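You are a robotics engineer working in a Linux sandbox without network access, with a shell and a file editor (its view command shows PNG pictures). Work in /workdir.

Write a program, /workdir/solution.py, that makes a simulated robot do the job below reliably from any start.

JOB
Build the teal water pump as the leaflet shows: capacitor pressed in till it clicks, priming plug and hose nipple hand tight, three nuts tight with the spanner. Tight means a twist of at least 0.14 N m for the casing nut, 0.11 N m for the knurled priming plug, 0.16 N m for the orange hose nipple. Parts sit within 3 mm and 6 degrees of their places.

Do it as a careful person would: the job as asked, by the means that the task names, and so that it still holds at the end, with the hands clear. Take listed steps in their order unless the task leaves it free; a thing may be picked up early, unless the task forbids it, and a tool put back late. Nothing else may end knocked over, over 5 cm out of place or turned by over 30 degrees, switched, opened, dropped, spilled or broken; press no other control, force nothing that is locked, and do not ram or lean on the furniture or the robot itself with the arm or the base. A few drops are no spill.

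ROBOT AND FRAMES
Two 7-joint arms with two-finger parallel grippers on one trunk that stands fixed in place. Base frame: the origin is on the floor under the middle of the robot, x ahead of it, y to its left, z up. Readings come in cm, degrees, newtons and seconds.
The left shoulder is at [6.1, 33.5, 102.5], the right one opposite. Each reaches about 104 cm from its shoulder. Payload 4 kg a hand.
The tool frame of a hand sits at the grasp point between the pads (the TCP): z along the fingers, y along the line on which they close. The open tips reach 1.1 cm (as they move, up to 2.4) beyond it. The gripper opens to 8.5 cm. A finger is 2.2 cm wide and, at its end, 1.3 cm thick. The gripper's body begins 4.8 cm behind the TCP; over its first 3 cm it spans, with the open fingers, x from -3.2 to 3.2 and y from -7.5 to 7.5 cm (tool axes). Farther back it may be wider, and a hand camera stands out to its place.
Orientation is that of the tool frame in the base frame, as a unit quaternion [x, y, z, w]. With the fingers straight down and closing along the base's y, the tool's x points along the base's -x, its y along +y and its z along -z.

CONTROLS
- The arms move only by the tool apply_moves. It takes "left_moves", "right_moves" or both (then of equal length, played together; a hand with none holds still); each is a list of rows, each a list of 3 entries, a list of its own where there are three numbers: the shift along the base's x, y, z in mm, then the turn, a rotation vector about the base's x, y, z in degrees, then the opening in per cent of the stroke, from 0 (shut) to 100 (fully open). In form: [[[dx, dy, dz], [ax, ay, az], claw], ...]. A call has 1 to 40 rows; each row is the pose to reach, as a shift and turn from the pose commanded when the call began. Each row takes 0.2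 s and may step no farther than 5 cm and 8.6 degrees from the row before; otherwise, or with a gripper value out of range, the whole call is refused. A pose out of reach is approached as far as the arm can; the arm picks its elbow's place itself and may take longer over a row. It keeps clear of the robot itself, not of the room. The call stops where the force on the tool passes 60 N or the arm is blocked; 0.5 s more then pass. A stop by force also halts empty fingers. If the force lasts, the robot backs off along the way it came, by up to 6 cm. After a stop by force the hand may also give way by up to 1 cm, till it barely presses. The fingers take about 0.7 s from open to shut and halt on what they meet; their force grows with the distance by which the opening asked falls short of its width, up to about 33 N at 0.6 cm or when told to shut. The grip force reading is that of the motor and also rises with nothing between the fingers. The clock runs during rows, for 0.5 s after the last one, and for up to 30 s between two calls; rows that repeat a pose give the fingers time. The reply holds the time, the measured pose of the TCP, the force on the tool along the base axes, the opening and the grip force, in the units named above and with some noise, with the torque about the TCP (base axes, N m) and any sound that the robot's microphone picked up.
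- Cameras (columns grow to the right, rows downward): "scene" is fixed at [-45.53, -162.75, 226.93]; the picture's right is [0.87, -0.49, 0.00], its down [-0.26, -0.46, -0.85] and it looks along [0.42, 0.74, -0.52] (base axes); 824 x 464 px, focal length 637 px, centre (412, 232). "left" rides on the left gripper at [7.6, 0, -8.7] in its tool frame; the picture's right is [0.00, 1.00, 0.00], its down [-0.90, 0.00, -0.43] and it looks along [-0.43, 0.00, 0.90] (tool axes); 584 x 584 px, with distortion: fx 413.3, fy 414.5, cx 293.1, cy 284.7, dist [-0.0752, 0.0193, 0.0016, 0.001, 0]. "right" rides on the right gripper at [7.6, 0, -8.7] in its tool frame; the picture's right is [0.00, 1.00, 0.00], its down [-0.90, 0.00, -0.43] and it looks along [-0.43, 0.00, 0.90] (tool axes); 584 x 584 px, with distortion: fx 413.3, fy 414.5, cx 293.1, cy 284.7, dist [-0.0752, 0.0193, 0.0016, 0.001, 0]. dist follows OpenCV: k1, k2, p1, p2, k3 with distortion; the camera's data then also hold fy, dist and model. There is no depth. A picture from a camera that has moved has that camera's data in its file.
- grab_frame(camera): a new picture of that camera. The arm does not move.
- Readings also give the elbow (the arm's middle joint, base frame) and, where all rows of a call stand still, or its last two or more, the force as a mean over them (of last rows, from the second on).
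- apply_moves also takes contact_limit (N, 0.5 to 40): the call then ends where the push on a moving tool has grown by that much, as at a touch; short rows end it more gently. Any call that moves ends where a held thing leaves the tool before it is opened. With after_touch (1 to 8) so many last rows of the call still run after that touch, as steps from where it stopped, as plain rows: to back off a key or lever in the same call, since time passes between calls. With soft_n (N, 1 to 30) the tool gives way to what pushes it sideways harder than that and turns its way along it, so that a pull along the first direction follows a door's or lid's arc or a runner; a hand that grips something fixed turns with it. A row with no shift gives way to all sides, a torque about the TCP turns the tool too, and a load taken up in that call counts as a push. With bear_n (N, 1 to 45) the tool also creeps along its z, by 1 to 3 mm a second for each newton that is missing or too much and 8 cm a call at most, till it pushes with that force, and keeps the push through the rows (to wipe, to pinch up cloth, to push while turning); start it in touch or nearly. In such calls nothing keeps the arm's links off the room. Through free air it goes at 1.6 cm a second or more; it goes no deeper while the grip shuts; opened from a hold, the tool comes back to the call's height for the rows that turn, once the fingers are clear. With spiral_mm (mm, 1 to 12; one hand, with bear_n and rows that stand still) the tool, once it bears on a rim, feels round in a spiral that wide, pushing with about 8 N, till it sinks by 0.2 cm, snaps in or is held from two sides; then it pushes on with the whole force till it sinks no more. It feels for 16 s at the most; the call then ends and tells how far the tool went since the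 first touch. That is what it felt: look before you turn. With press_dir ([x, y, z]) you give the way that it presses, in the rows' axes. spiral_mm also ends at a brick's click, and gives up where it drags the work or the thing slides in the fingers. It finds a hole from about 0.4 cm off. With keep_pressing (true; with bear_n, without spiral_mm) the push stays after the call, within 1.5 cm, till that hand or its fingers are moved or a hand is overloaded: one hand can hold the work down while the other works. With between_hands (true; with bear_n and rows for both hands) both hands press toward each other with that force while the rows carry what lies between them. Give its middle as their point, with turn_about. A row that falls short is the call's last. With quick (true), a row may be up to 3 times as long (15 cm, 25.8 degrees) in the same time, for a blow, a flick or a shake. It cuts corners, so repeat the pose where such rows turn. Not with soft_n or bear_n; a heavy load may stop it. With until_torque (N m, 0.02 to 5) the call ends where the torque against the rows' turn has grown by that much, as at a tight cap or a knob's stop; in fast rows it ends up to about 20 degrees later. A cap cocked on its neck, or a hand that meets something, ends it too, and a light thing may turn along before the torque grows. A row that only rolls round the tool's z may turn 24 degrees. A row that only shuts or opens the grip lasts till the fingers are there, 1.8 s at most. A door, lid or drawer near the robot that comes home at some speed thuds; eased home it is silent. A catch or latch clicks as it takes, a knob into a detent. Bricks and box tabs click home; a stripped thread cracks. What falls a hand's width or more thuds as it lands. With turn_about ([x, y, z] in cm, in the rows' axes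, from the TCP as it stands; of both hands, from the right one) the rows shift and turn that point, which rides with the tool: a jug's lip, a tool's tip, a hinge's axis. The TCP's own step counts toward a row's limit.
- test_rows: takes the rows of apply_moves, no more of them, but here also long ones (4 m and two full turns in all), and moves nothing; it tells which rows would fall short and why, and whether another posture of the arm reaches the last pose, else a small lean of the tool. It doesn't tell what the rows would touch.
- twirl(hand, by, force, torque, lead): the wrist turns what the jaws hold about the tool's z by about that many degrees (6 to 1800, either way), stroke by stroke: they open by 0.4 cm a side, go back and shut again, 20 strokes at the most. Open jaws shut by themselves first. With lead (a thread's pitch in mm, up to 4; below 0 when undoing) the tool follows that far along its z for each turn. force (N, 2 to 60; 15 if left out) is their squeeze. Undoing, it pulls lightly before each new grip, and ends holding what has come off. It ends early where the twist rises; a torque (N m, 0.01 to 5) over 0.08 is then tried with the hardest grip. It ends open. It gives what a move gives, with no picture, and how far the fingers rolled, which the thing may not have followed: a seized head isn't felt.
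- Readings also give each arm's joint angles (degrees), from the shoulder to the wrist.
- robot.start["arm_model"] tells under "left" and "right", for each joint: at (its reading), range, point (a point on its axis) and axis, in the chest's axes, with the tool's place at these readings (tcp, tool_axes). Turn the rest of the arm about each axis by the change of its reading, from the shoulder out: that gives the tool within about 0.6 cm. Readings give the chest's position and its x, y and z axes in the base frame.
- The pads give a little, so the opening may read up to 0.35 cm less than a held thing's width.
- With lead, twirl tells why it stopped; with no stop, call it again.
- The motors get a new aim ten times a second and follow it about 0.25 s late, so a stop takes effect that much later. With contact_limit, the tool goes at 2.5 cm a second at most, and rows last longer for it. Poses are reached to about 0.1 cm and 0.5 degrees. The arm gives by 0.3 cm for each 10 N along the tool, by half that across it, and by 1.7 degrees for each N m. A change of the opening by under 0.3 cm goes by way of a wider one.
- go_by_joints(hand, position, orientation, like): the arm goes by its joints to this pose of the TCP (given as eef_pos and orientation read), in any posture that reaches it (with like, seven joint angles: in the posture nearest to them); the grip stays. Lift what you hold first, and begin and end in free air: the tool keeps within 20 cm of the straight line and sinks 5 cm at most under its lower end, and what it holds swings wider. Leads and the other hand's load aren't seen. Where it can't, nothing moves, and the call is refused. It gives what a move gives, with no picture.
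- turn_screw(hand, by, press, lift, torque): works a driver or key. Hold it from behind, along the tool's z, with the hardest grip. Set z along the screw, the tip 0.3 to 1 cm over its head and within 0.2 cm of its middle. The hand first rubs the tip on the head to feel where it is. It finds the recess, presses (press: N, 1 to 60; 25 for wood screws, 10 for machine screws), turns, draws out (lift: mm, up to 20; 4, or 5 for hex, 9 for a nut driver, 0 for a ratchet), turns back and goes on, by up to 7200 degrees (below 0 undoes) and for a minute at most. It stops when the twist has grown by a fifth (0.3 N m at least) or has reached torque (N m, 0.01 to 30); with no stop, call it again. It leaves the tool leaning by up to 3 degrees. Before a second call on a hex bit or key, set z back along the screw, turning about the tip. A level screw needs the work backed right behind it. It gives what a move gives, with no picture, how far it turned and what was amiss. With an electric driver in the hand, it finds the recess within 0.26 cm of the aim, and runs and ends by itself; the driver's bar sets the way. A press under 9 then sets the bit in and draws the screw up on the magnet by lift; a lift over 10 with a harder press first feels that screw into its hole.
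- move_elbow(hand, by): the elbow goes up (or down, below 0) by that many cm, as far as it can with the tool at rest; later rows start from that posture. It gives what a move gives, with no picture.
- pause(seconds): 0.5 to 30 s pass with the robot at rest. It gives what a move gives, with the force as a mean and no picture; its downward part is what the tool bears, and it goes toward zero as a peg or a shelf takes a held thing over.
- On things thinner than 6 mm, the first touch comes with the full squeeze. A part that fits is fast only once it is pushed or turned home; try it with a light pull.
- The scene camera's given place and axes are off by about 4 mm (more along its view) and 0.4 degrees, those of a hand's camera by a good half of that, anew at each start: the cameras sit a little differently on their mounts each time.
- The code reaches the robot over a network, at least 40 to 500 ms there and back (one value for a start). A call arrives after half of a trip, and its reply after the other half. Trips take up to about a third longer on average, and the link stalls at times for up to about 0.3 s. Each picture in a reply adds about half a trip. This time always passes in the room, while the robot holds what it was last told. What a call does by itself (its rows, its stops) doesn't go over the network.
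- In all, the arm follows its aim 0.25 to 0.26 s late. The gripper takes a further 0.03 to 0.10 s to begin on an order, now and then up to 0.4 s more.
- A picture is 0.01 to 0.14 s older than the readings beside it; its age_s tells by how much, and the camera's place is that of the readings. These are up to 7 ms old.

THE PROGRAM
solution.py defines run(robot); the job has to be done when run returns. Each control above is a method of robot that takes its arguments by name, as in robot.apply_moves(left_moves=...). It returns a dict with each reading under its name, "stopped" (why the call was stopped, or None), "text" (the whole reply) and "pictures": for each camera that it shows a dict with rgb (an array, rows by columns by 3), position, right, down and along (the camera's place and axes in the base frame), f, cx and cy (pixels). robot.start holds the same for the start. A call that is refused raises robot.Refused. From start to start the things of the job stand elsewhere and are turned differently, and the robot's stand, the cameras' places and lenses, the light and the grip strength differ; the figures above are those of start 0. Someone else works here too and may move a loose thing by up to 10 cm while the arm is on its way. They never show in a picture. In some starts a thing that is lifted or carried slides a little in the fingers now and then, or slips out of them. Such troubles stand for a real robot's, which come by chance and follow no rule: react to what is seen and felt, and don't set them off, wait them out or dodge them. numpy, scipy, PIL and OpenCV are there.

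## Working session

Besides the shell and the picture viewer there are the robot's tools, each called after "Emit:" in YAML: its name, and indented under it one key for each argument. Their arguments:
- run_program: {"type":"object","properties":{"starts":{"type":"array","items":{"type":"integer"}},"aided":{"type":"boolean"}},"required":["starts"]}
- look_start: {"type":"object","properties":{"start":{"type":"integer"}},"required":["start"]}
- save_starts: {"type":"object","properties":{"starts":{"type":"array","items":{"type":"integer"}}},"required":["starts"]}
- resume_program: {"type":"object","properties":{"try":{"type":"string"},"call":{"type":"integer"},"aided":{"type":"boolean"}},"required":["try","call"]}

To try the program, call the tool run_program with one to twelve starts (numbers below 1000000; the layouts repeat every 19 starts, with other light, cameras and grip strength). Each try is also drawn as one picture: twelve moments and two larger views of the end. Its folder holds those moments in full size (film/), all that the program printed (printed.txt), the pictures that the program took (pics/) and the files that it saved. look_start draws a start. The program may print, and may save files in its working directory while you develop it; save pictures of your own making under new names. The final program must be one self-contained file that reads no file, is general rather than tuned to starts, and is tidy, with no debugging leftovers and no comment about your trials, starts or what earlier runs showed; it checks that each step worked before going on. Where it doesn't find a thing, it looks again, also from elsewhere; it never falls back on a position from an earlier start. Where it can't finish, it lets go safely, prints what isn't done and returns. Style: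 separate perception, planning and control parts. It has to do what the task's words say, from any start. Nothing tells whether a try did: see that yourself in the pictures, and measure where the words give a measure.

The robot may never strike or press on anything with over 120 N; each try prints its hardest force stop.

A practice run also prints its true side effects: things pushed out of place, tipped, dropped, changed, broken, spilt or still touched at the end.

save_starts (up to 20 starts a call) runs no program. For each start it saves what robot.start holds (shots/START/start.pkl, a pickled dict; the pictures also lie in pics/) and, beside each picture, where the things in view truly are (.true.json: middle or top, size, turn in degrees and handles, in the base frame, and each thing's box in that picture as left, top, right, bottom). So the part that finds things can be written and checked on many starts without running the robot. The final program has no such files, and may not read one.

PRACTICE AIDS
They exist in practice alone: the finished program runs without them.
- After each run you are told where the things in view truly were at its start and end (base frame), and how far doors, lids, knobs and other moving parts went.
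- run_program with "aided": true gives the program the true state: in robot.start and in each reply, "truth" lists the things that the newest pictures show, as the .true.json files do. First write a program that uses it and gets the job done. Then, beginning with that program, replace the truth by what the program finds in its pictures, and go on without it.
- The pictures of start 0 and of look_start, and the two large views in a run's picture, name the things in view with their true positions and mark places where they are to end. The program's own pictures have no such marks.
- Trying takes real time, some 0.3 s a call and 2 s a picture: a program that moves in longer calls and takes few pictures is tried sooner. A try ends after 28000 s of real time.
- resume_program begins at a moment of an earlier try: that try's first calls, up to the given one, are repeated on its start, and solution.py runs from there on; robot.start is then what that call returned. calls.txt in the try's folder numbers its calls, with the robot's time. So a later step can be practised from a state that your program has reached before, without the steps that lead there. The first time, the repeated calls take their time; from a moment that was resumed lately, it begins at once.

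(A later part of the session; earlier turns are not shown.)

Emit:
run_program:
  starts: [3,7,9,5,36,37,38,39,40,41,42,43]
  aided: true

```text
start 3: the program ran to its end; ended at 1917 s after 861 calls; force stops 0; side effects: none; picture: runs/032_start3/film.png
truly, at the start (base frame, cm): teal pump housing middle [77.5, 31.2, 81.4], turned -91.0 degrees; pump rotor middle [73.8, 56.0, 82.3], turned -83.0 degrees; pump bearing middle [57.4, 41.5, 75.5], turned -93.0 degrees; end shield middle [71.8, 44.7, 75.3], turned -90.0 degrees; red gasket middle [57.9, 50.7, 76.1], turned -93.0 degrees; shaft seal middle [57.1, 35.5, 75.7], turned -93.0 degrees; brass impeller middle [56.7, 28.6, 75.7], turned -93.0 degrees; teal pump casing middle [81.0, 8.3, 77.1], turned -77.0 degrees; pump capacitor middle [69.0, 2.6, 78.7], turned -86.0 degrees; casing nut middle [60.8, 13.8, 75.5], turned -90.0 degrees; casing nut middle [60.8, 9.3, 75.5], turned -90.0 degrees; casing nut middle [60.8, 4.8, 75.5], turned -90.0 degrees; knurled priming plug middle [68.1, 16.2, 76.1], turned -86.0 degrees; orange hose nipple middle [68.5, 9.8, 77.2], turned -86.0 degrees; pump parts board middle [57.4, 40.7, 75.0], turned -93.0 degrees; spanner middle [52.4, 12.4, 75.8], turned -95.0 degrees
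truly, at the end (base frame, cm): teal pump housing middle [72.3, 30.3, 81.4], turned -90.0 degrees; pump rotor middle [73.9, 56.0, 82.3], turned -83.0 degrees; pump bearing middle [56.7, 41.5, 75.5], turned -92.0 degrees; end shield middle [64.7, 20.5, 78.0], turned 47.0 degrees; red gasket middle [56.6, 51.0, 76.1], turned -92.0 degrees; shaft seal middle [56.6, 35.6, 75.7], turned -92.0 degrees; brass impeller middle [56.3, 28.7, 75.7], turned -92.0 degrees; teal pump casing middle [81.0, 8.3, 77.1], turned -77.0 degrees; pump capacitor middle [66.1, 30.3, 81.3], turned -86.0 degrees; orange hose nipple middle [68.7, 7.6, 77.2], turned -92.0 degrees; pump parts board middle [56.8, 40.8, 75.0], turned -92.0 degrees; rotor rest middle [73.9, 56.0, 75.3], turned -83.0 degrees; spanner rest middle [52.3, 12.4, 74.8], turned -95.0 degrees; spanner middle [51.4, 11.4, 75.8], turned -91.0 degrees; nut holder middle [60.8, 9.3, 74.7], turned -90.0 degrees; black test lead middle [62.4, -29.2, 74.2]
again: the fingers did not close on it
rss 422 real 2697 calls 859 t 1916.8 cpu 362

start 7: the program ran to its end; ended at 2057 s after 877 calls; force stops 0; side effects: none; picture: runs/032_start7/film.png
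truly, at the start (base frame, cm): teal pump housing middle [75.1, 30.7, 81.4], turned -94.0 degrees; pump rotor middle [84.8, 55.2, 82.3], turned -70.0 degrees; pump bearing middle [56.3, 43.4, 75.5], turned -88.0 degrees; end shield middle [70.5, 45.4, 75.3], turned -87.0 degrees; red gasket middle [56.0, 52.6, 76.1], turned -88.0 degrees; shaft seal middle [56.4, 37.4, 75.7], turned -88.0 degrees; brass impeller middle [56.6, 30.4, 75.7], turned -88.0 degrees; teal pump casing middle [81.2, 14.6, 77.1], turned -107.0 degrees; pump capacitor middle [69.4, 5.3, 78.7], turned -81.0 degrees; casing nut middle [60.7, 17.1, 75.5], turned -86.0 degrees; casing nut middle [61.1, 12.6, 75.5], turned -86.0 degrees; casing nut middle [61.4, 8.1, 75.5], turned -86.0 degrees; knurled priming plug middle [67.2, 18.8, 76.1], turned -81.0 degrees; orange hose nipple middle [68.3, 12.5, 77.2], turned -81.0 degrees; spanner middle [54.1, 11.3, 75.8], turned -81.0 degrees; spanner rest middle [54.1, 11.3, 74.8], turned -81.0 degrees
truly, at the end (base frame, cm): teal pump housing middle [72.2, 29.9, 81.4], turned -86.0 degrees; pump bearing middle [54.0, 43.0, 75.5], turned -86.0 degrees; end shield middle [68.8, 55.1, 75.3], turned 93.0 degrees; red gasket middle [52.4, 51.6, 76.1], turned -83.0 degrees; shaft seal middle [64.3, 40.1, 74.7], turned -46.0 degrees; brass impeller middle [56.1, 29.9, 75.7], turned -81.0 degrees; teal pump casing middle [81.2, 14.6, 77.1], turned -107.0 degrees; pump capacitor middle [66.1, 29.5, 81.3], turned -77.0 degrees; casing nut middle [60.7, 17.1, 75.5], turned -86.0 degrees; knurled priming plug middle [67.2, 18.8, 76.1], turned -81.0 degrees; orange hose nipple middle [68.3, 12.5, 77.2], turned -81.0 degrees; pump parts board middle [54.3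, 42.0, 75.0], turned -81.0 degrees; spanner middle [54.1, 11.3, 75.8], turned -81.0 degrees; spanner rest middle [54.1, 11.3, 74.8], turned -81.0 degrees; nut holder middle [61.1, 12.6, 74.7], turned -86.0 degrees; fittings holder middle [68.4, 11.7, 74.9], turned -81.0 degrees
first: it was not where it had been
first: it was not where it had been
first: it was not where it had been
rss 422 real 2791 calls 873 t 2056.6 cpu 322

start 9: the program ran to its end; ended at 2076 s after 843 calls; force stops 0; side effects: none; picture: runs/032_start9/film.png
truly, at the start (base frame, cm): teal pump housing middle [73.0, 30.4, 81.4], turned -87.0 degrees; pump rotor middle [83.0, 51.7, 82.3], turned -93.0 degrees; pump bearing middle [55.6, 42.2, 75.5], turned -94.0 degrees; end shield middle [71.8, 44.7, 75.3], turned -90.0 degrees; red gasket middle [56.2, 51.4, 76.1], turned -94.0 degrees; shaft seal middle [55.3, 36.2, 75.7], turned -94.0 degrees; brass impeller middle [54.9, 29.2, 75.7], turned -94.0 degrees; teal pump casing middle [80.3, 13.1, 77.1], turned -101.0 degrees; pump capacitor middle [68.8, 6.0, 78.7], turned -83.0 degrees; knurled priming plug middle [67.2, 19.6, 76.1], turned -83.0 degrees; orange hose nipple middle [67.9, 13.3, 77.2], turned -83.0 degrees; pump parts board middle [55.6, 41.4, 75.0], turned -94.0 degrees; left rim clip middle [56.8, -63.0, 74.8], turned to 110.0 degrees (shut 0.0, open 110.0); front guard middle [62.0, -72.0, 76.8], turned -90.0 degrees; black test lead middle [62.4, -29.2, 74.2]; rotor rest middle [83.0, 51.7, 75.3], turned -93.0 degrees
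truly, at the end (base frame, cm): teal pump housing middle [72.4, 30.2, 81.4], turned -90.0 degrees; pump rotor middle [69.9, 50.5, 76.2], turned -90.0 degrees; pump bearing middle [55.6, 42.2, 75.5], turned -93.0 degrees; end shield middle [74.4, 40.3, 75.3], turned -93.0 degrees; red gasket middle [61.0, 36.9, 74.9], turned -83.0 degrees; shaft seal middle [55.2, 36.2, 75.7], turned -93.0 degrees; brass impeller middle [59.1, 29.5, 75.7], turned -91.0 degrees; teal pump casing middle [80.3, 13.1, 77.1], turned -101.0 degrees; pump capacitor middle [66.3, 30.2, 81.3], turned -84.0 degrees; casing nut middle [61.3, 17.1, 75.5], turned -89.0 degrees; casing nut middle [63.0, 42.9, 74.3], turned -91.0 degrees; knurled priming plug middle [67.1, 19.6, 76.1], turned -83.0 degrees; orange hose nipple middle [67.9, 13.3, 77.2], turned -86.0 degrees; pump parts board middle [55.6, 41.4, 75.0], turned -93.0 degrees; nut holder middle [61.4, 12.6, 74.7], turned -89.0 degrees; rotor rest middle [83.1, 51.4, 75.3], turned -93.0 degrees
truly, parts that move: left rim clip turns from 0 (shut) to 110 (open) degrees: 110 at the start, 110 to 110 on the way, 110 at the end
again: the hand met something on its way
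again: the pump was not where it had been
again: the fingers met something
again: the fingers met something
again: the fingers met something
again: it slipped out of the fingers
again: it slipped out of the fingers
again: the fingers met something
again: the fingers did not close on it
again: the fingers met something
rss 285 real 2676 calls 835 t 2075.5 cpu 225

start 5: the program ran to its end; ended at 3137 s after 1354 calls; force stops 0; side effects: none; picture: runs/032_start5/film.png
truly, at the start (base frame, cm): teal pump housing middle [75.6, 30.1, 81.4], turned -86.0 degrees; pump rotor middle [82.8, 52.4, 82.3], turned -98.0 degrees; pump bearing middle [58.5, 42.2, 75.5], turned -90.0 degrees; end shield middle [71.8, 44.7, 75.3], turned -90.0 degrees; red gasket middle [58.5, 51.4, 76.1], turned -90.0 degrees; shaft seal middle [58.5, 36.2, 75.7], turned -90.0 degrees; brass impeller middle [58.5, 29.2, 75.7], turned -90.0 degrees; teal pump casing middle [82.4, 14.0, 77.1], turned -81.0 degrees; pump capacitor middle [69.3, 4.0, 78.7], turned -83.0 degrees; casing nut middle [60.2, 10.2, 75.5], turned -85.0 degrees; casing nut middle [60.6, 5.7, 75.5], turned -85.0 degrees; knurled priming plug middle [67.7, 17.6, 76.1], turned -83.0 degrees; orange hose nipple middle [68.5, 11.2, 77.2], turned -83.0 degrees; pump parts board middle [58.5, 41.4, 75.0], turned -90.0 degrees; spanner middle [52.3, 15.2, 75.8], turned -99.0 degrees; spanner rest middle [52.3, 15.2, 74.8], turned -99.0 degrees
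truly, at the end (base frame, cm): teal pump housing middle [69.3, 37.2, 81.4], turned -155.0 degrees; pump bearing middle [58.2, 42.0, 75.5], turned -91.0 degrees; end shield middle [71.7, 46.0, 75.3], turned -102.0 degrees; red gasket middle [58.4, 51.2, 76.1], turned -91.0 degrees; shaft seal middle [58.1, 36.0, 75.7], turned -91.0 degrees; brass impeller middle [57.9, 29.0, 75.7], turned -91.0 degrees; teal pump casing middle [82.4, 14.0, 77.1], turned -81.0 degrees; pump capacitor middle [66.7, 42.8, 81.3], turned -149.0 degrees; casing nut middle [63.1, 20.4, 74.3], turned -33.0 degrees; knurled priming plug middle [67.8, 17.6, 76.1], turned -82.0 degrees; orange hose nipple middle [68.5, 11.2, 77.2], turned -83.0 degrees; pump parts board middle [58.2, 41.2, 75.0], turned -91.0 degrees; spanner middle [60.0, 25.7, 75.7], turned -109.0 degrees; spanner rest middle [52.3, 15.2, 74.8], turned -99.0 degrees; rotor rest middle [82.8, 52.4, 75.3], turned -98.0 degrees; nut holder middle [60.2, 10.2, 74.7], turned -85.0 degrees
again: the hand met something on its way
again: the fingers met something
again: the fingers met something
again: the fingers met something
again: the fingers did not close on it
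again: the fingers did not close on it
again: the hand met something on its way
again: it was not where it had been
again: it was not where it had been
again: it was not where it had been
again: it was not where it had been
again: it was not where it had been
again: it was not where it had been
again: it was not where it had been
again: it was not where it had been
again: it was not where it had been
rss 322 real 3879 calls 1354 t 3136.6 cpu 372

start 36: the program ran to its end; ended at 1035 s after 564 calls; force stops 0; side effects: none; picture: runs/032_start36/film.png
truly, at the start (base frame, cm): teal pump housing middle [73.9, 30.8, 81.4], turned -89.0 degrees; pump rotor middle [85.6, 45.0, 82.3], turned -96.0 degrees; pump bearing middle [57.8, 46.6, 75.5], turned -94.0 degrees; end shield middle [73.9, 46.5, 75.3], turned -95.0 degrees; red gasket middle [58.4, 55.8, 76.1], turned -94.0 degrees; shaft seal middle [57.4, 40.6, 75.7], turned -94.0 degrees; brass impeller middle [56.9, 33.6, 75.7], turned -94.0 degrees; teal pump casing middle [81.8, 7.3, 77.1], turned -73.0 degrees; pump capacitor middle [69.2, 5.8, 78.7], turned -83.0 degrees; casing nut middle [61.5, 17.2, 75.5], turned -90.0 degrees; casing nut middle [61.5, 12.7, 75.5], turned -90.0 degrees; knurled priming plug middle [67.6, 19.4, 76.1], turned -83.0 degrees; orange hose nipple middle [68.3, 13.0, 77.2], turned -83.0 degrees; pump parts board middle [57.7, 45.8, 75.0], turned -94.0 degrees; left rim clip middle [56.8, -63.0, 74.8], turned to 110.0 degrees (shut 0.0, open 110.0); spanner middle [54.7, 19.3, 75.8], turned -75.0 degrees
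truly, at the end (base frame, cm): teal pump housing middle [72.4, 30.5, 81.4], turned -90.0 degrees; pump rotor middle [73.9, 30.5, 83.7], turned -95.0 degrees; pump bearing middle [73.9, 30.5, 85.7], turned -94.0 degrees; end shield middle [70.5, 30.9, 88.8], turned -75.0 degrees; red gasket middle [58.4, 55.8, 76.1], turned -94.0 degrees; shaft seal middle [57.4, 40.6, 75.7], turned -94.0 degrees; brass impeller middle [56.9, 33.6, 75.7], turned -94.0 degrees; teal pump casing middle [81.8, 7.3, 77.1], turned -73.0 degrees; pump capacitor middle [66.2, 30.5, 81.3], turned -83.0 degrees; casing nut middle [61.5, 17.2, 75.5], turned -90.0 degrees; casing nut middle [61.5, 12.7, 75.5], turned -90.0 degrees; casing nut middle [61.5, 8.2, 75.5], turned -90.0 degrees; knurled priming plug middle [67.6, 19.4, 76.1], turned -83.0 degrees; orange hose nipple middle [68.3, 13.0, 77.2], turned -83.0 degrees; spanner middle [54.7, 19.3, 75.8], turned -75.0 degrees; spanner rest middle [54.7, 19.3, 74.8], turned -75.0 degrees
truly, parts that move: left rim clip turns from 0 (shut) to 110 (open) degrees: 110 at the start, 110 to 110 on the way, 110 at the end
VARIANT B
fitting the end shield: it slipped out of the fingers
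fitting the end shield: the end shield is not to be found
fitting the end shield: the pump doesn't show clearly
fitting the end shield: the pump doesn't show clearly
fitting the end shield: the pump doesn't show clearly
fitting the end shield: the pump doesn't show clearly
fitting the end shield: the pump doesn't show clearly
fitting the end shield: the pump doesn't show clearly
fitting the end shield: the pump doesn't show clearly
fitting the end shield: the pump doesn't show clearly
fitting the end shield: the pump doesn't show clearly
fitting the end shield: the pump doesn't show clearly
fitting the end shield: the pump doesn't show clearly
fitting the end shield: the pump doesn't show clearly
Stopped (fitting the end shield). Not done: fitting the end shield; fitting the gasket; fitting the shaft seal; fitting the impeller; fitting the casing; running down nut 1; running down nut 2; running down nut 3; turning the nuts finger tight; tightening nut 1; tightening nut 2; tightening nut 3; going over the nuts again; putting the spanner back; screwing in the priming plug; screwing in the hose nipple
rss 407 real 1661 calls 564 t 1035.0 cpu 229

start 37: the program ran to its end; ended at 896 s after 404 calls; force stops 0; side effects: none; picture: runs/032_start37/film.png
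truly, at the start (base frame, cm): teal pump housing middle [73.0, 31.3, 81.4], turned -91.0 degrees; pump rotor middle [85.8, 45.1, 82.3], turned -95.0 degrees; pump bearing middle [55.5, 45.3, 75.5], turned -90.0 degrees; end shield middle [70.6, 45.6, 75.3], turned -93.0 degrees; red gasket middle [55.5, 54.5, 76.1], turned -90.0 degrees; shaft seal middle [55.5, 39.3, 75.7], turned -90.0 degrees; brass impeller middle [55.4, 32.3, 75.7], turned -90.0 degrees; teal pump casing middle [81.5, 8.8, 77.1], turned -80.0 degrees; pump capacitor middle [68.2, 2.2, 78.7], turned -86.0 degrees; casing nut middle [61.9, 20.2, 75.5], turned -92.0 degrees; casing nut middle [61.7, 15.7, 75.5], turned -92.0 degrees; casing nut middle [61.5, 11.2, 75.5], turned -92.0 degrees; knurled priming plug middle [67.3, 15.8, 76.1], turned -86.0 degrees; orange hose nipple middle [67.8, 9.5, 77.2], turned -86.0 degrees; spanner middle [55.1, 15.3, 75.8], turned -96.0 degrees; pump parts board middle [55.5, 44.5, 75.0], turned -90.0 degrees
truly, at the end (base frame, cm): teal pump housing middle [69.6, 37.0, 81.4], turned -153.0 degrees; end shield middle [70.7, 34.9, 86.1], turned -153.0 degrees; teal pump casing middle [70.0, 34.5, 89.7], turned -153.0 degrees; casing nut middle [61.9, 20.2, 75.5], turned -92.0 degrees; casing nut middle [72.7, 30.7, 87.9], turned 177.0 degrees; knurled priming plug middle [67.3, 15.9, 76.1], turned -86.0 degrees; orange hose nipple middle [67.8, 9.5, 77.2], turned -86.0 degrees; spanner middle [55.1, 15.3, 75.8], turned -96.0 degrees; spanner rest middle [55.1, 15.3, 74.8], turned -96.0 degrees; pump parts board middle [55.5, 44.5, 75.0], turned -90.0 degrees; nut holder middle [61.7, 15.7, 74.7], turned -92.0 degrees; fittings holder middle [67.8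, 8.7, 74.9], turned -86.0 degrees; black test lead middle [62.4, -29.2, 74.2]; red test lead middle [62.4, -21.2, 74.2]
VARIANT B
fitting the casing: it stops short of its seat
Stopped (Can't pickle <class '<run_path>.Thread'>: import of module '<run_path>' failed). Not done: running down nut 2; running down nut 3; turning the nuts finger tight; tightening nut 1; tightening nut 2; tightening nut 3; going over the nuts again; putting the spanner back; screwing in the priming plug; screwing in the hose nipple
rss 417 real 1795 calls 404 t 895.6 cpu 93

start 38: the program ran to its end; ended at 842 s after 393 calls; force stops 0; side effects: none; picture: runs/032_start38/film.png
truly, at the start (base frame, cm): teal pump housing middle [74.6, 29.9, 81.4], turned -90.0 degrees; pump rotor middle [80.2, 56.5, 82.3], turned -95.0 degrees; pump bearing middle [57.4, 43.0, 75.5], turned -96.0 degrees; end shield middle [74.0, 43.7, 75.3], turned -87.0 degrees; red gasket middle [58.3, 52.1, 76.1], turned -96.0 degrees; shaft seal middle [56.8, 37.0, 75.7], turned -96.0 degrees; brass impeller middle [56.1, 30.0, 75.7], turned -96.0 degrees; teal pump casing middle [80.5, 14.8, 77.1], turned -101.0 degrees; pump capacitor middle [68.5, 6.2, 78.7], turned -90.0 degrees; casing nut middle [60.9, 19.8, 75.5], turned -82.0 degrees; casing nut middle [61.5, 15.3, 75.5], turned -82.0 degrees; casing nut middle [62.1, 10.8, 75.5], turned -82.0 degrees; knurled priming plug middle [68.5, 19.9, 76.1], turned -90.0 degrees; orange hose nipple middle [68.5, 13.5, 77.2], turned -90.0 degrees; pump parts board middle [57.3, 42.2, 75.0], turned -96.0 degrees; spanner middle [55.3, 9.4, 75.8], turned -92.0 degrees
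truly, at the end (base frame, cm): teal pump housing middle [69.5, 36.6, 81.4], turned -155.0 degrees; end shield middle [70.5, 34.4, 86.1], turned -155.0 degrees; teal pump casing middle [69.8, 34.1, 89.7], turned -156.0 degrees; casing nut middle [60.8, 19.7, 75.5], turned -82.0 degrees; casing nut middle [72.5, 30.2, 87.9], turned -155.0 degrees; knurled priming plug middle [68.5, 19.9, 76.1], turned -90.0 degrees; orange hose nipple middle [68.5, 13.5, 77.2], turned -90.0 degrees; pump parts board middle [57.3, 42.2, 75.0], turned -96.0 degrees; nut holder middle [61.5, 15.3, 74.7], turned -82.0 degrees; spanner middle [55.3, 9.4, 75.8], turned -92.0 degrees; spanner rest middle [55.3, 9.4, 74.8], turned -92.0 degrees; fittings holder middle [68.5, 12.7, 74.9], turned -90.0 degrees; black test lead middle [62.4, -29.2, 74.2]; red test lead middle [62.4, -21.2, 74.2]
VARIANT A
Stopped (Can't pickle <class '<run_path>.Thread'>: import of module '<run_path>' failed). Not done: running down nut 2; running down nut 3; turning the nuts finger tight; tightening nut 1; tightening nut 2; tightening nut 3; going over the nuts again; putting the spanner back; screwing in the priming plug; screwing in the hose nipple
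rss 436 real 1622 calls 393 t 841.5 cpu 88

start 39: the program ran to its end; ended at 948 s after 411 calls; force stops 0; side effects: none; picture: runs/032_start39/film.png
truly, at the start (base frame, cm): teal pump housing middle [76.6, 29.7, 81.4], turned -90.0 degrees; pump rotor middle [72.4, 55.5, 82.3], turned -82.0 degrees; pump bearing middle [56.2, 42.8, 75.5], turned -87.0 degrees; end shield middle [71.0, 43.2, 75.3], turned -92.0 degrees; red gasket middle [55.8, 52.0, 76.1], turned -87.0 degrees; shaft seal middle [56.5, 36.8, 75.7], turned -87.0 degrees; brass impeller middle [56.8, 29.8, 75.7], turned -87.0 degrees; teal pump casing middle [83.2, 14.4, 77.1], turned -94.0 degrees; pump capacitor middle [71.5, 3.0, 78.7], turned -89.0 degrees; casing nut middle [62.6, 19.6, 75.5], turned -93.0 degrees; casing nut middle [62.4, 15.1, 75.5], turned -93.0 degrees; casing nut middle [62.1, 10.6, 75.5], turned -93.0 degrees; knurled priming plug middle [71.2, 16.7, 76.1], turned -89.0 degrees; orange hose nipple middle [71.3, 10.3, 77.2], turned -89.0 degrees; spanner middle [53.1, 8.3, 75.8], turned -80.0 degrees; spanner rest middle [53.1, 8.3, 74.8], turned -80.0 degrees
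truly, at the end (base frame, cm): teal pump housing middle [69.6, 37.2, 81.4], turned -154.0 degrees; end shield middle [70.7, 35.0, 86.1], turned -154.0 degrees; teal pump casing middle [70.0, 34.6, 89.7], turned -154.0 degrees; casing nut middle [62.6, 19.6, 75.5], turned -93.0 degrees; casing nut middle [72.8, 30.9, 87.9], turned 177.0 degrees; knurled priming plug middle [71.2, 16.7, 76.1], turned -89.0 degrees; orange hose nipple middle [71.3, 10.3, 77.2], turned -89.0 degrees; pump parts board middle [56.2, 42.0, 75.0], turned -87.0 degrees; nut holder middle [62.4, 15.1, 74.7], turned -93.0 degrees; spanner middle [53.1, 8.3, 75.8], turned -80.0 degrees; spanner rest middle [53.1, 8.3, 74.8], turned -80.0 degrees; fittings holder middle [71.3, 9.5, 74.9], turned -89.0 degrees; rotor rest middle [72.3, 55.4, 75.3], turned -82.0 degrees; black test lead middle [62.4, -29.2, 74.2]; red test lead middle [62.4, -21.2, 74.2]
VARIANT B
Stopped (Can't pickle <class '<run_path>.Thread'>: import of module '<run_path>' failed). Not done: running down nut 2; running down nut 3; turning the nuts finger tight; tightening nut 1; tightening nut 2; tightening nut 3; going over the nuts again; putting the spanner back; screwing in the priming plug; screwing in the hose nipple
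rss 414 real 1778 calls 411 t 948.3 cpu 90

start 40: the program ran to its end; ended at 861 s after 405 calls; force stops 0; side effects: none; picture: runs/032_start40/film.png
truly, at the start (base frame, cm): teal pump housing middle [75.3, 30.2, 81.4], turned -87.0 degrees; pump rotor middle [84.1, 44.6, 82.3], turned -123.0 degrees; pump bearing middle [57.0, 45.9, 75.5], turned -89.0 degrees; end shield middle [70.7, 44.9, 75.3], turned -95.0 degrees; red gasket middle [56.9, 55.1, 76.1], turned -89.0 degrees; shaft seal middle [57.1, 39.9, 75.7], turned -89.0 degrees; brass impeller middle [57.2, 32.9, 75.7], turned -89.0 degrees; teal pump casing middle [80.8, 11.6, 77.1], turned -70.0 degrees; pump capacitor middle [67.7, 3.4, 78.7], turned -90.0 degrees; orange hose nipple middle [67.8, 10.7, 77.2], turned -90.0 degrees; pump parts board middle [57.0, 45.1, 75.0], turned -89.0 degrees; left rim clip middle [56.8, -63.0, 74.8], turned to 110.0 degrees (shut 0.0, open 110.0); front guard middle [62.0, -72.0, 76.8], turned -90.0 degrees; black test lead middle [62.4, -29.2, 74.2]; black plug middle [75.5, -31.2, 74.6], turned -90.0 degrees; red test lead middle [62.4, -21.2, 74.2]
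truly, at the end (base frame, cm): teal pump housing middle [69.3, 37.2, 81.4], turned -156.0 degrees; end shield middle [70.3, 35.0, 86.1], turned -156.0 degrees; teal pump casing middle [69.6, 34.6, 89.7], turned -157.0 degrees; casing nut middle [61.5, 15.4, 75.5], turned -90.0 degrees; casing nut middle [72.2, 30.7, 87.9], turned 175.0 degrees; knurled priming plug middle [67.8, 17.1, 76.1], turned -90.0 degrees; orange hose nipple middle [67.8, 10.7, 77.2], turned -90.0 degrees; spanner middle [54.6, 13.6, 75.8], turned -75.0 degrees; pump parts board middle [57.0, 45.1, 75.0], turned -89.0 degrees; spanner rest middle [54.6, 13.6, 74.8], turned -75.0 degrees; nut holder middle [61.5, 10.9, 74.7], turned -90.0 degrees; fittings holder middle [67.8, 9.9, 74.9], turned -90.0 degrees; black test lead middle [62.4, -29.2, 74.2]; rotor rest middle [83.9, 44.5, 75.3], turned -123.0 degrees; red test lead middle [62.4, -21.2, 74.2]
truly, parts that move: left rim clip turns from 0 (shut) to 110 (open) degrees: 110 at the start, 110 to 110 on the way, 110 at the end
VARIANT B
Stopped (Can't pickle <class '<run_path>.Thread'>: import of module '<run_path>' failed). Not done: running down nut 2; running down nut 3; turning the nuts finger tight; tightening nut 1; tightening nut 2; tightening nut 3; going over the nuts again; putting the spanner back; screwing in the priming plug; screwing in the hose nipple
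rss 411 real 1719 calls 405 t 861.3 cpu 86

start 41: the program ran to its end; ended at 855 s after 402 calls; force stops 0; side effects: none; picture: runs/032_start41/film.png
truly, at the start (base frame, cm): teal pump housing middle [77.5, 31.2, 81.4], turned -91.0 degrees; pump rotor middle [73.8, 56.0, 82.3], turned -83.0 degrees; pump bearing middle [57.4, 41.5, 75.5], turned -93.0 degrees; end shield middle [71.8, 44.7, 75.3], turned -90.0 degrees; red gasket middle [57.9, 50.7, 76.1], turned -93.0 degrees; shaft seal middle [57.1, 35.5, 75.7], turned -93.0 degrees; brass impeller middle [56.7, 28.6, 75.7], turned -93.0 degrees; teal pump casing middle [81.0, 8.3, 77.1], turned -77.0 degrees; pump capacitor middle [69.0, 2.6, 78.7], turned -86.0 degrees; casing nut middle [60.8, 13.8, 75.5], turned -90.0 degrees; casing nut middle [60.8, 9.3, 75.5], turned -90.0 degrees; casing nut middle [60.8, 4.8, 75.5], turned -90.0 degrees; knurled priming plug middle [68.1, 16.2, 76.1], turned -86.0 degrees; orange hose nipple middle [68.5, 9.8, 77.2], turned -86.0 degrees; pump parts board middle [57.4, 40.7, 75.0], turned -93.0 degrees; spanner middle [52.4, 12.4, 75.8], turned -95.0 degrees
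truly, at the end (base frame, cm): teal pump housing middle [69.5, 37.5, 81.4], turned -155.0 degrees; end shield middle [70.5, 35.3, 86.1], turned -155.0 degrees; teal pump casing middle [69.8, 34.9, 89.7], turned -156.0 degrees; casing nut middle [72.5, 31.1, 87.9], turned -155.0 degrees; knurled priming plug middle [68.1, 16.2, 76.1], turned -86.0 degrees; orange hose nipple middle [68.5, 9.8, 77.2], turned -86.0 degrees; pump parts board middle [57.4, 40.7, 75.0], turned -93.0 degrees; spanner middle [52.4, 12.4, 75.8], turned -95.0 degrees; spanner rest middle [52.4, 12.4, 74.8], turned -95.0 degrees; nut holder middle [60.8, 9.3, 74.7], turned -90.0 degrees; fittings holder middle [68.6, 9.0, 74.9], turned -86.0 degrees; black test lead middle [62.4, -29.2, 74.2]; rotor rest middle [73.6, 56.0, 75.3], turned -83.0 degrees; red test lead middle [62.4, -21.2, 74.2]
VARIANT A
Stopped (Can't pickle <class '<run_path>.Thread'>: import of module '<run_path>' failed). Not done: running down nut 2; running down nut 3; turning the nuts finger tight; tightening nut 1; tightening nut 2; tightening nut 3; going over the nuts again; putting the spanner back; screwing in the priming plug; screwing in the hose nipple
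rss 404 real 1667 calls 402 t 854.7 cpu 89

start 42: the program ran to its end; ended at 864 s after 405 calls; force stops 0; side effects: none; picture: runs/032_start42/film.png
truly, at the start (base frame, cm): teal pump housing middle [81.0, 30.3, 81.4], turned -84.0 degrees; pump rotor middle [70.9, 56.6, 82.3], turned -71.0 degrees; pump bearing middle [58.6, 40.6, 75.5], turned -88.0 degrees; end shield middle [71.8, 44.7, 75.3], turned -90.0 degrees; red gasket middle [58.4, 49.8, 76.1], turned -88.0 degrees; shaft seal middle [58.8, 34.6, 75.7], turned -88.0 degrees; brass impeller middle [59.0, 27.6, 75.7], turned -88.0 degrees; teal pump casing middle [80.7, 7.4, 77.1], turned -77.0 degrees; pump capacitor middle [67.2, 7.0, 78.7], turned -93.0 degrees; casing nut middle [61.5, 17.2, 75.5], turned -90.0 degrees; casing nut middle [61.5, 12.7, 75.5], turned -90.0 degrees; casing nut middle [61.5, 8.2, 75.5], turned -90.0 degrees; knurled priming plug middle [67.8, 20.7, 76.1], turned -93.0 degrees; orange hose nipple middle [67.5, 14.3, 77.2], turned -93.0 degrees; pump parts board middle [58.6, 39.8, 75.0], turned -88.0 degrees; spanner middle [55.4, 8.9, 75.8], turned -95.0 degrees
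truly, at the end (base frame, cm): teal pump housing middle [69.3, 37.3, 81.4], turned -156.0 degrees; end shield middle [70.3, 35.1, 86.1], turned -156.0 degrees; teal pump casing middle [69.6, 34.8, 89.7], turned -156.0 degrees; casing nut middle [61.5, 17.2, 75.5], turned -90.0 degrees; casing nut middle [61.5, 12.7, 75.5], turned -90.0 degrees; casing nut middle [72.2, 30.8, 87.9], turned -155.0 degrees; knurled priming plug middle [67.8, 20.7, 76.1], turned -93.0 degrees; orange hose nipple middle [67.5, 14.3, 77.2], turned -93.0 degrees; pump parts board middle [58.6, 39.8, 75.0], turned -88.0 degrees; nut holder middle [61.5, 12.7, 74.7], turned -90.0 degrees; spanner middle [55.4, 8.9, 75.8], turned -95.0 degrees; spanner rest middle [55.4, 8.9, 74.8], turned -95.0 degrees; fittings holder middle [67.5, 13.5, 74.9], turned -93.0 degrees; rotor rest middle [70.7, 56.6, 75.3], turned -71.0 degrees; black test lead middle [62.4, -29.2, 74.2]; red test lead middle [62.4, -21.2, 74.2]
VARIANT A
Stopped (Can't pickle <class '<run_path>.Thread'>: import of module '<run_path>' failed). Not done: running down nut 2; running down nut 3; turning the nuts finger tight; tightening nut 1; tightening nut 2; tightening nut 3; going over the nuts again; putting the spanner back; screwing in the priming plug; screwing in the hose nipple
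rss 402 real 1665 calls 405 t 863.7 cpu 90

start 43: the program ran to its end; ended at 1002 s after 400 calls; force stops 0; side effects: none; picture: runs/032_start43/film.png
truly, at the start (base frame, cm): teal pump housing middle [75.6, 30.1, 81.4], turned -86.0 degrees; pump rotor middle [82.8, 52.4, 82.3], turned -98.0 degrees; pump bearing middle [58.5, 42.2, 75.5], turned -90.0 degrees; end shield middle [71.8, 44.7, 75.3], turned -90.0 degrees; red gasket middle [58.5, 51.4, 76.1], turned -90.0 degrees; shaft seal middle [58.5, 36.2, 75.7], turned -90.0 degrees; brass impeller middle [58.5, 29.2, 75.7], turned -90.0 degrees; teal pump casing middle [82.4, 14.0, 77.1], turned -81.0 degrees; pump capacitor middle [69.3, 4.0, 78.7], turned -83.0 degrees; casing nut middle [59.8, 14.7, 75.5], turned -85.0 degrees; casing nut middle [60.2, 10.2, 75.5], turned -85.0 degrees; casing nut middle [60.6, 5.7, 75.5], turned -85.0 degrees; orange hose nipple middle [68.5, 11.2, 77.2], turned -83.0 degrees; left rim clip middle [56.8, -63.0, 74.8], turned to 110.0 degrees (shut 0.0, open 110.0); front guard middle [62.0, -72.0, 76.8], turned -90.0 degrees; pump parts board middle [58.5, 41.4, 75.0], turned -90.0 degrees
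truly, at the end (base frame, cm): teal pump housing middle [69.4, 37.1, 81.4], turned -156.0 degrees; end shield middle [70.4, 34.9, 86.1], turned -156.0 degrees; teal pump casing middle [69.7, 34.6, 89.7], turned -157.0 degrees; pump capacitor middle [66.9, 42.7, 81.3], turned -149.0 degrees; casing nut middle [72.3, 30.7, 87.9], turned -155.0 degrees; knurled priming plug middle [67.7, 17.6, 76.1], turned -83.0 degrees; orange hose nipple middle [68.5, 11.2, 77.2], turned -83.0 degrees; spanner middle [52.3, 15.2, 75.8], turned -99.0 degrees; pump parts board middle [58.5, 41.4, 75.0], turned -90.0 degrees; spanner rest middle [52.3, 15.2, 74.8], turned -99.0 degrees; nut holder middle [60.2, 10.2, 74.7], turned -85.0 degrees; fittings holder middle [68.6, 10.4, 74.9], turned -83.0 degrees; black test lead middle [62.4, -29.2, 74.2]; red test lead middle [62.4, -21.2, 74.2]
truly, parts that move: left rim clip turns from 0 (shut) to 110 (open) degrees: 110 at the start, 110 to 110 on the way, 110 at the end
VARIANT A
Stopped (Can't pickle <class '<run_path>.Thread'>: import of module '<run_path>' failed). Not done: running down nut 2; running down nut 3; turning the nuts finger tight; tightening nut 1; tightening nut 2; tightening nut 3; going over the nuts again; putting the spanner back; screwing in the priming plug; screwing in the hose nipple
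rss 431 real 1790 calls 400 t 1001.6 cpu 89
```

```bash
cd /workdir; cat dev/hooks.py; nproc; free -g
```

```text
# ---------------------------------------------------------------- dev hooks
import pickle, time as _time, os as _os, traceback as _tb, sys as _sys, glob as _glob, builtins as _bi, io as _io
DEV = dict(n=0, k=0, t0=_time.time(), truth=None, T=[], job=None, stop=None)
def fmt(p): return f"({p[0,3]:.2f},{p[1,3]:.2f},{p[2,3]:.2f}) y{yaw_of(p):.1f} l{lean_of(p):.1f}"
def rel(t): return f"p{np.round(t[:3,3],2)} r{np.round(turn_between(np.eye(4),t),1)}"
_LOG=open('log.txt','w'); _SH=open('shots.pkl','wb')
def log(*a): _bi.print(*a,file=_LOG,flush=True)
def print(*a): _bi.print(*a); log('PRINT',*a)
say=print
def _tr(t): return f"{t['name'].split()[-1]} {t['centre']} y{t.get('yaw')} t{t.get('tilt')}".replace(', ',',')
class Spy:
    def __init__(s, robot): s.r = robot; s.start = robot.start; s.Refused = robot.Refused; s.seen={}
    def __getattr__(s, name):
        f = getattr(s.r, name)
        def g(**kw):
            try: r = f(**kw)
            except s.Refused as e:
                log('REFUSED',name,str(e)[:300]); raise
            DEV['n'] += 1
            if _time.time()-DEV['t0']>DEV.get('limit',1e9): raise _Stop()
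            if name == 'grab_frame':
                p = dict(r['pictures'][kw['camera']]); l = DEV['last']; tr=r.get('truth'); tr=tr['things'] if isinstance(tr,dict) else tr
                DEV['lasttruth']=tr; p.update(tcp=l['left_eef_pos'], quat=l['left_orientation'], width=l['left_width'], tag=str(DEV['n']), truth=tr, mount=DEV['job'].arm.mount)
                p['png']=cv2.imencode('.jpg',p.pop('rgb'),[1,96])[1]
                pickle.dump(p,_SH); _SH.flush(); DEV['k']+=1
                new=[_tr(t) for t in tr or [] if _tr(t) not in s.seen]; s.seen.update({x:1 for x in new})
                log(f"#{DEV['n']} picture {DEV['k']-1}", 'T '+'; '.join(new) if new else '')
            elif 'left_eef_pos' in r:
                DEV['last'] = r
                extra = ' | '.join(l for l in r['text'].split('\n') if not l.startswith(('t:', 'left_', 'right_', 'chest', 'left joints', 'truth','stops so far','hardest')))
                if name=='pause' and not extra and _sys._getframe(3).f_code.co_name=='look': return r
                R = Rotation.from_quat(r['left_orientation']).as_matrix()
                o = {k: v for k, v in kw.items() if k not in ('left_moves', 'position', 'orientation', 'like', 'hand','seconds')}
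                last=kw['left_moves'][-1] if 'left_moves' in kw else None
                cmd=f"[{len(kw['left_moves'])}] {np.round(last[0],1).tolist()} r{np.linalg.norm(last[1]):.1f} c{last[2]:.0f}" if last else ''
                log(f"#{DEV['n']} {name[:5]} {cmd} {o or ''} t{r['t']} -> {r['left_eef_pos']} y{bearing_of(R[:,0]):.1f} l{np.degrees(np.arccos(np.clip(-R[2,2],-1,1))):.1f} F{r['left_force']}{'M'+str(r['left_mean force']) if 'left_mean force' in r else ''} T{r['left_wrist_torque']} w{r['left_width']} g{r['left_grip_force']} e{r['left_elbow'][1]:.0f} {extra}".replace(', ',','))
            return r
        return g
class _P(pickle.Pickler):
    def persistent_id(s,o): return next(k for k,v in globals().items() if v is o) if isinstance(o,Part) else None
class _U(pickle.Unpickler):
    def persistent_load(s,n): return globals()[n] if n.isupper() else next(v for v in globals().values() if isinstance(v,Part) and v.name==n)
    def find_class(s,m,n): return globals()[n] if n in ('Thing','Kinematics','Grip','Ground','Thread') else super().find_class(m,n)
def _plain(t): return None if t is None else dict(t.__dict__)
def checkpoint(job, index):
    a=job.arm; d={k:v for k,v in job.__dict__.items() if k not in ('arm','things','carried','maps')}
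    if job.maps and not _os.path.exists('maps.pkl'): pickle.dump({k:[(i.astype(np.float16),c) for i,c in v] for k,v in job.maps.items()},open('maps.pkl','wb'))
    st=dict(job=d, things=[_plain(t) for t in job.things], carried=next((i for i,t in enumerate(job.things) if t is job.carried),None),
            arm={k:v for k,v in a.__dict__.items() if k not in ('robot','kinematics','reply','heard')}, kin=a.kinematics.__dict__, n=DEV['n'], index=index, t=DEV['last']['t'])
    _os.makedirs('ck',exist_ok=True); _P(open(f"ck/{DEV['n']:04d}.pkl",'wb')).dump(st)
def restore(robot):
    r=robot.start
    if 'left_eef_pos' not in r: r=robot.pause(seconds=0.5); DEV['n']+=1
    DEV['last']=r; best=[]
    for fn in _glob.glob('/workdir/runs/*/ck/*.pkl'):
        try: st=_U(open(fn,'rb')).load()
        except Exception: continue
        best.append((np.linalg.norm(st['arm']['pose'][:3,3]-r['left_eef_pos'])+np.abs(st['arm']['angles']-r['left_joint angles']).max()/2+abs(st['t']-r['t'])/20,fn,st))
    d,fn,st=min(best,key=lambda b:b[0]); log('RESTORED',fn,round(d,2)); DEV['n']+=st['n']
    arm = Arm.__new__(Arm); arm.robot = robot; arm.kinematics = Kinematics.__new__(Kinematics); arm.kinematics.__dict__.update(st['kin'])
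    arm.__dict__.update(st['arm']); arm.heard=''; arm.read(r)
    robot.start=dict(r,arm_model=dict(left=dict(at=[0]*7,range=[[0,1]]*7,point=np.ones((7,3)),axis=np.ones((7,3)),tcp=[0,0,0],tool_axes=np.eye(3))))
    job=_Job(robot); job.arm=arm; job.__dict__.update(st['job'])
    mp=_os.path.dirname(_os.path.dirname(fn))+'/maps.pkl'
    if _os.path.exists(mp): job.maps={k:[(i.astype(np.float32),c) for i,c in v] for k,v in pickle.load(open(mp,'rb')).items()}
    job.things=[Thing(**t) for t in st['things']]; job.carried=None if st['carried'] is None else job.things[st['carried']]
    return job, st['index']
def _logged(name, show):
    f=globals()[name]
    def g(*a,**k):
        r=f(*a,**k); c=_sys._getframe(1)
        if 'self' in c.f_locals or c.f_code.co_name in ('sight_ring','<listcomp>'):
            try: log('   ',c.f_code.co_name,name,show(r,*a))
            except Exception as e: log('logfail',e)
        return r
    globals()[name]=g
_logged('refine',lambda r,v,o,p,*a:f"{fmt(r[0])} d{np.round((r[0]-p)[:3,3],2)} dy{wrap(yaw_of(r[0])-yaw_of(p)):.1f} s{r[1]:.2f}")
_logged('detect',lambda r,v,part,*a:part.name+' '+' | '.join(f"{fmt(p)} s{s:.2f}" for p,s in r[:2]))
_logged('in_hand',lambda r,v,part,h,*a:f"{part.name} {fmt(v.tool@r[0])} change {rel(inverse(h)@r[0])} s{r[1]:.2f}")
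_logged('sight_ring',lambda r,*a:r and f"corner {r[2]:.1f} askew {wrap(r[2]-yaw_of(r[0]),60):.1f} miss {np.round(r[1]-r[0][:3,3],2)}")
_logged('with_flat_found',lambda r,*a:fmt(r))
_logged('choose_grasp',lambda r,*a:r)
_logged('spanner_sweep',lambda r,*a:r and np.round(r,1))
_logged('study',lambda r,v,part,pt,*a:f"{part.name} at {np.round(pt,1)} -> "+(f"{fmt(r[0])} axis b{bearing_of(r[0][:3,2]):.0f} mid {np.round(place(r[0],UP*part.height/2),2)} s{r[1]:.2f}" if r[0] is not None else 'None'))
_logged('novelties',lambda r,*a:[np.round(p[:2],1).tolist() for p in r[:10]])
_logged('choose_lift',lambda r,*a:f"{np.round(r.grasp[:3,3],2)} yaw {yaw_of(r.grasp):.0f} tilt {180-lean_of(r.grasp):.0f} w{r.width:.1f} set {r.tilt:.0f} cost {r.cost:.0f}")
_logged('choose_spot',lambda r,*a:fmt(r))
_logged('choose_drag',lambda r,*a:f'{fmt(r[0])} shift {np.round(r[1],1)}')
_logged('calibrate',lambda r,*a:rel(r))
def _method(cls,name,show):
    f=getattr(cls,name)
    def g(s,*a,**k):
        r=f(s,*a,**k); log('   ',name,show(r)); return r
    setattr(cls,name,g)
_method(Job,'foot_height',lambda r:f"{r:.2f}")
_method(Job,'shaft_yaw',lambda r:f"{r:.1f}")
_method(Job,'tighten',lambda r:f"TURNED {DEV['job'].spanner_turns} call {DEV['n']} real {_time.time()-DEV['t0']:.0f}")
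_method(Job,'pull',lambda r:r)
_method(Job,'turn_nut',lambda r:f"THREADS {[(t.turn,t.firm) for t in DEV['job'].threads.values()]} real {_time.time()-DEV['t0']:.0f}")
_method(Job,'make_room',lambda r:f"ROOM {fmt(DEV['job'].pump)}")
_method(Job,'topple',lambda r:"TOPPLED")
_method(Arm,'twist',lambda r:f"{r:.3f}")
_Job=Job
class _Stop(BaseException): pass
def _make(robot):
    if robot.start.get('t',1)<0.01: job,index=_Job(robot),0
    else: job,index=restore(robot)
    DEV['job']=job; steps=list(job.steps()); job.steps=lambda: steps[index:]
    attempt=job.attempt; labels=[s[0] for s in steps]
    def wrapped(label,*a,**k):
        if label in labels:
            i=labels.index(label); hide=[job.__dict__.pop(n) for n in ('steps','attempt')]
            checkpoint(job,i); job.steps,job.attempt=hide
            log(f"STEP {i} {label} call {DEV['n']} t{DEV['last']['t']} real {_time.time()-DEV['t0']:.0f} cpu {_time.process_time():.0f}")
            if DEV['stop'] is not None and i>=DEV['stop']: raise _Stop()
        return attempt(label,*a,**k)
    job.attempt=wrapped
    return job
_run=run
def run(robot):
    global Job
    spy = Spy(robot); DEV['last'] = robot.start; Job=_make
    try: (DEV.get('body') or _run)(spy)
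    except _Stop: pass
    except Exception: say(_tb.format_exc())
    finally: import resource; say('rss',resource.getrusage(0).ru_maxrss>>10,'real', round(_time.time()-DEV['t0']), 'calls', DEV['n'], 't', DEV['last']['t'], 'cpu', round(_time.process_time()))
def which_start(robot):
    for k in range(19):
        s=pickle.load(open(f'/workdir/shots/{k}/start.pkl','rb'))
        if np.allclose(s['left_eef_pos'],robot.start['left_eef_pos'],atol=0.08) and np.allclose(s['right_eef_pos'],robot.start['right_eef_pos'],atol=0.08): return k
GRIPS={s.part:s.grip for s in (CAPACITOR_SEAT,ROTOR_SEAT,BEARING_SEAT,SHIELD_SEAT,GASKET_SEAT,SEAL_SEAT,IMPELLER_SEAT,CASING_SEAT,NUT_SEATS[0.0],PLUG_SEAT,NIPPLE_SEAT)}; GRIPS[SPANNER]=SPANNER_GRIP
def inject(job,mode,rng):
    """lets go of the carried thing as a slip would"""
    arm=job.arm; thing=job.carried; arm.load=0; w=arm.width+0.3
    top=arm.kinematics.within_reach(raised(arm.aim,job.clear(job.hang())-arm.aim[2,3]))
    if mode=='rise':
        n=6; k=rng.integers(0,n); pts=[(between(arm.aim,top,(i+1)/n),w if i>=k else 0) for i in range(n)]
    elif mode in ('corner','foot'):
        side=1 if yaw_of(job.pump)>-30 else -1; r=thing.part.radius
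        local,yaw=((-6.3-0.3*r,side*(3.4+0.7*r),0),-45*side) if mode=='corner' else (polar(7.0+r,side*95),-75*side)
        pose=frame(place(job.pump,local)+UP*(3.0+job.hang()),hand_axes(yaw_of(job.pump)+yaw,52)); pose=shifted(pose,-1.0*pose[:3,2]*[1,1,0])
        arm.travel(pose,job.clear(9),[pose]); k=0; pts=[(pose,w+0.6)]
    elif mode=='transit':
        arm.move(top); end=arm.kinematics.within_reach(shifted(top,np.r_[(job.pump-top)[:2,3]*0.8-[4,0],0]))
        n=7; k=rng.integers(0,n); pts=[(between(arm.aim,end,(i+1)/n),w if i>=k else 0) for i in range(n)]
    else:
        g=Ground(job.maps[LEVEL_VIEWS],job.maps[LEVEL_VIEWS],job.bodies(thing),job.bench); ring_=np.vstack([ring(r,0.1).points for r in (1,2,3,4.5)])
        spots=[np.array([x,y,job.bench]) for x in np.arange(56,76,1.0) for y in np.arange(10,50,1.0)]
        spot=min(spots,key=lambda s:g.overlap(ring_+s)+3*rng.random())
        pose=frame(spot+UP*mode[1],hand_axes(rng.uniform(-30,30),mode[0])); arm.travel(pose,job.clear(9),[pose]); k=0; pts=[(pose,w+1)]
    arm.follow(pts+[(pts[-1][0],pts[-1][1])]*3)
    job.lose(thing,pts[min(k+1,len(pts)-1)][0]@thing.held@frame(UP*min(thing.part.height/2,4.2))); job.carried=None; arm.wait(2)
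    log('INJECT',thing.part.name,mode,k,'near',np.round(thing.near[:3,3],1))
def invert(job,thing):
    global level_lifts
    keep=level_lifts; pose=thing.pose
    def fake(part,p):
        for yaw in STUD_ANGLES: yield Lift(p@Grip(4.15,2.08,-4).pose(np.zeros(3),yaw),4.15,86,0)
    level_lifts=fake; thing.ground=Ground(job.maps[LEVEL_VIEWS],job.maps[LEVEL_VIEWS],job.bodies(thing),job.bench)
    try: job.turn_over(thing,pose)
    finally: level_lifts=keep; thing.shun=(); thing.misses=0
    log('INJECT invert')
def drills(robot,plan,seed,limit=2700,station=None):
    job=_make(robot); arm=job.arm; rng=np.random.default_rng(seed)
    for s in job.steps()[:2]: job.attempt(*s)
    if station is not None: job.attempt('tow',job.tow,station)
    for part,mode in plan:
        if _time.time()-DEV['t0']>limit: break
        thing=next((t for t in job.things if t.part is part),None); grip=GRIPS[part]
        if thing is None: continue
        def get(grip=grip):
            job.tow(job.station)
            if not job.carried: job.fetch(thing,grip)
        log('CASE',part.name,mode,'call',DEV['n'],'real',round(_time.time()-DEV['t0']))
        try:
            job.attempt('first',get,replace(grip,tilt=mode[2],low=grip.low+0.1) if len(mode)==3 else grip,tries=2); (job.put_back(),invert(job,thing)) if mode=='invert' else inject(job,mode,rng); job.withdraw()
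            job.attempt('again',get,tries=9)
            log('GOT',part.name,fmt(arm.pose@thing.held),'mid',np.round(place(arm.pose@thing.held,UP*part.height/2),2),'call',DEV['n'])
            job.attempt('back',job.put_back,tries=2)
        except Exception as e:
            log('CASEFAIL',part.name,repr(e) if isinstance(e,Failed) else _tb.format_exc())
            try:
                if job.carried: job.put_back()
            except Exception: job.carried=None; arm.load=0; arm.grip(STROKE)
            job.things.remove(thing); job.withdraw()
    job.sweep(LEVEL_VIEWS[:1])
2
               total        used        free      shared  buff/cache   available
Mem:               3           0           3           0           0           3
Swap:              0           0           0
```

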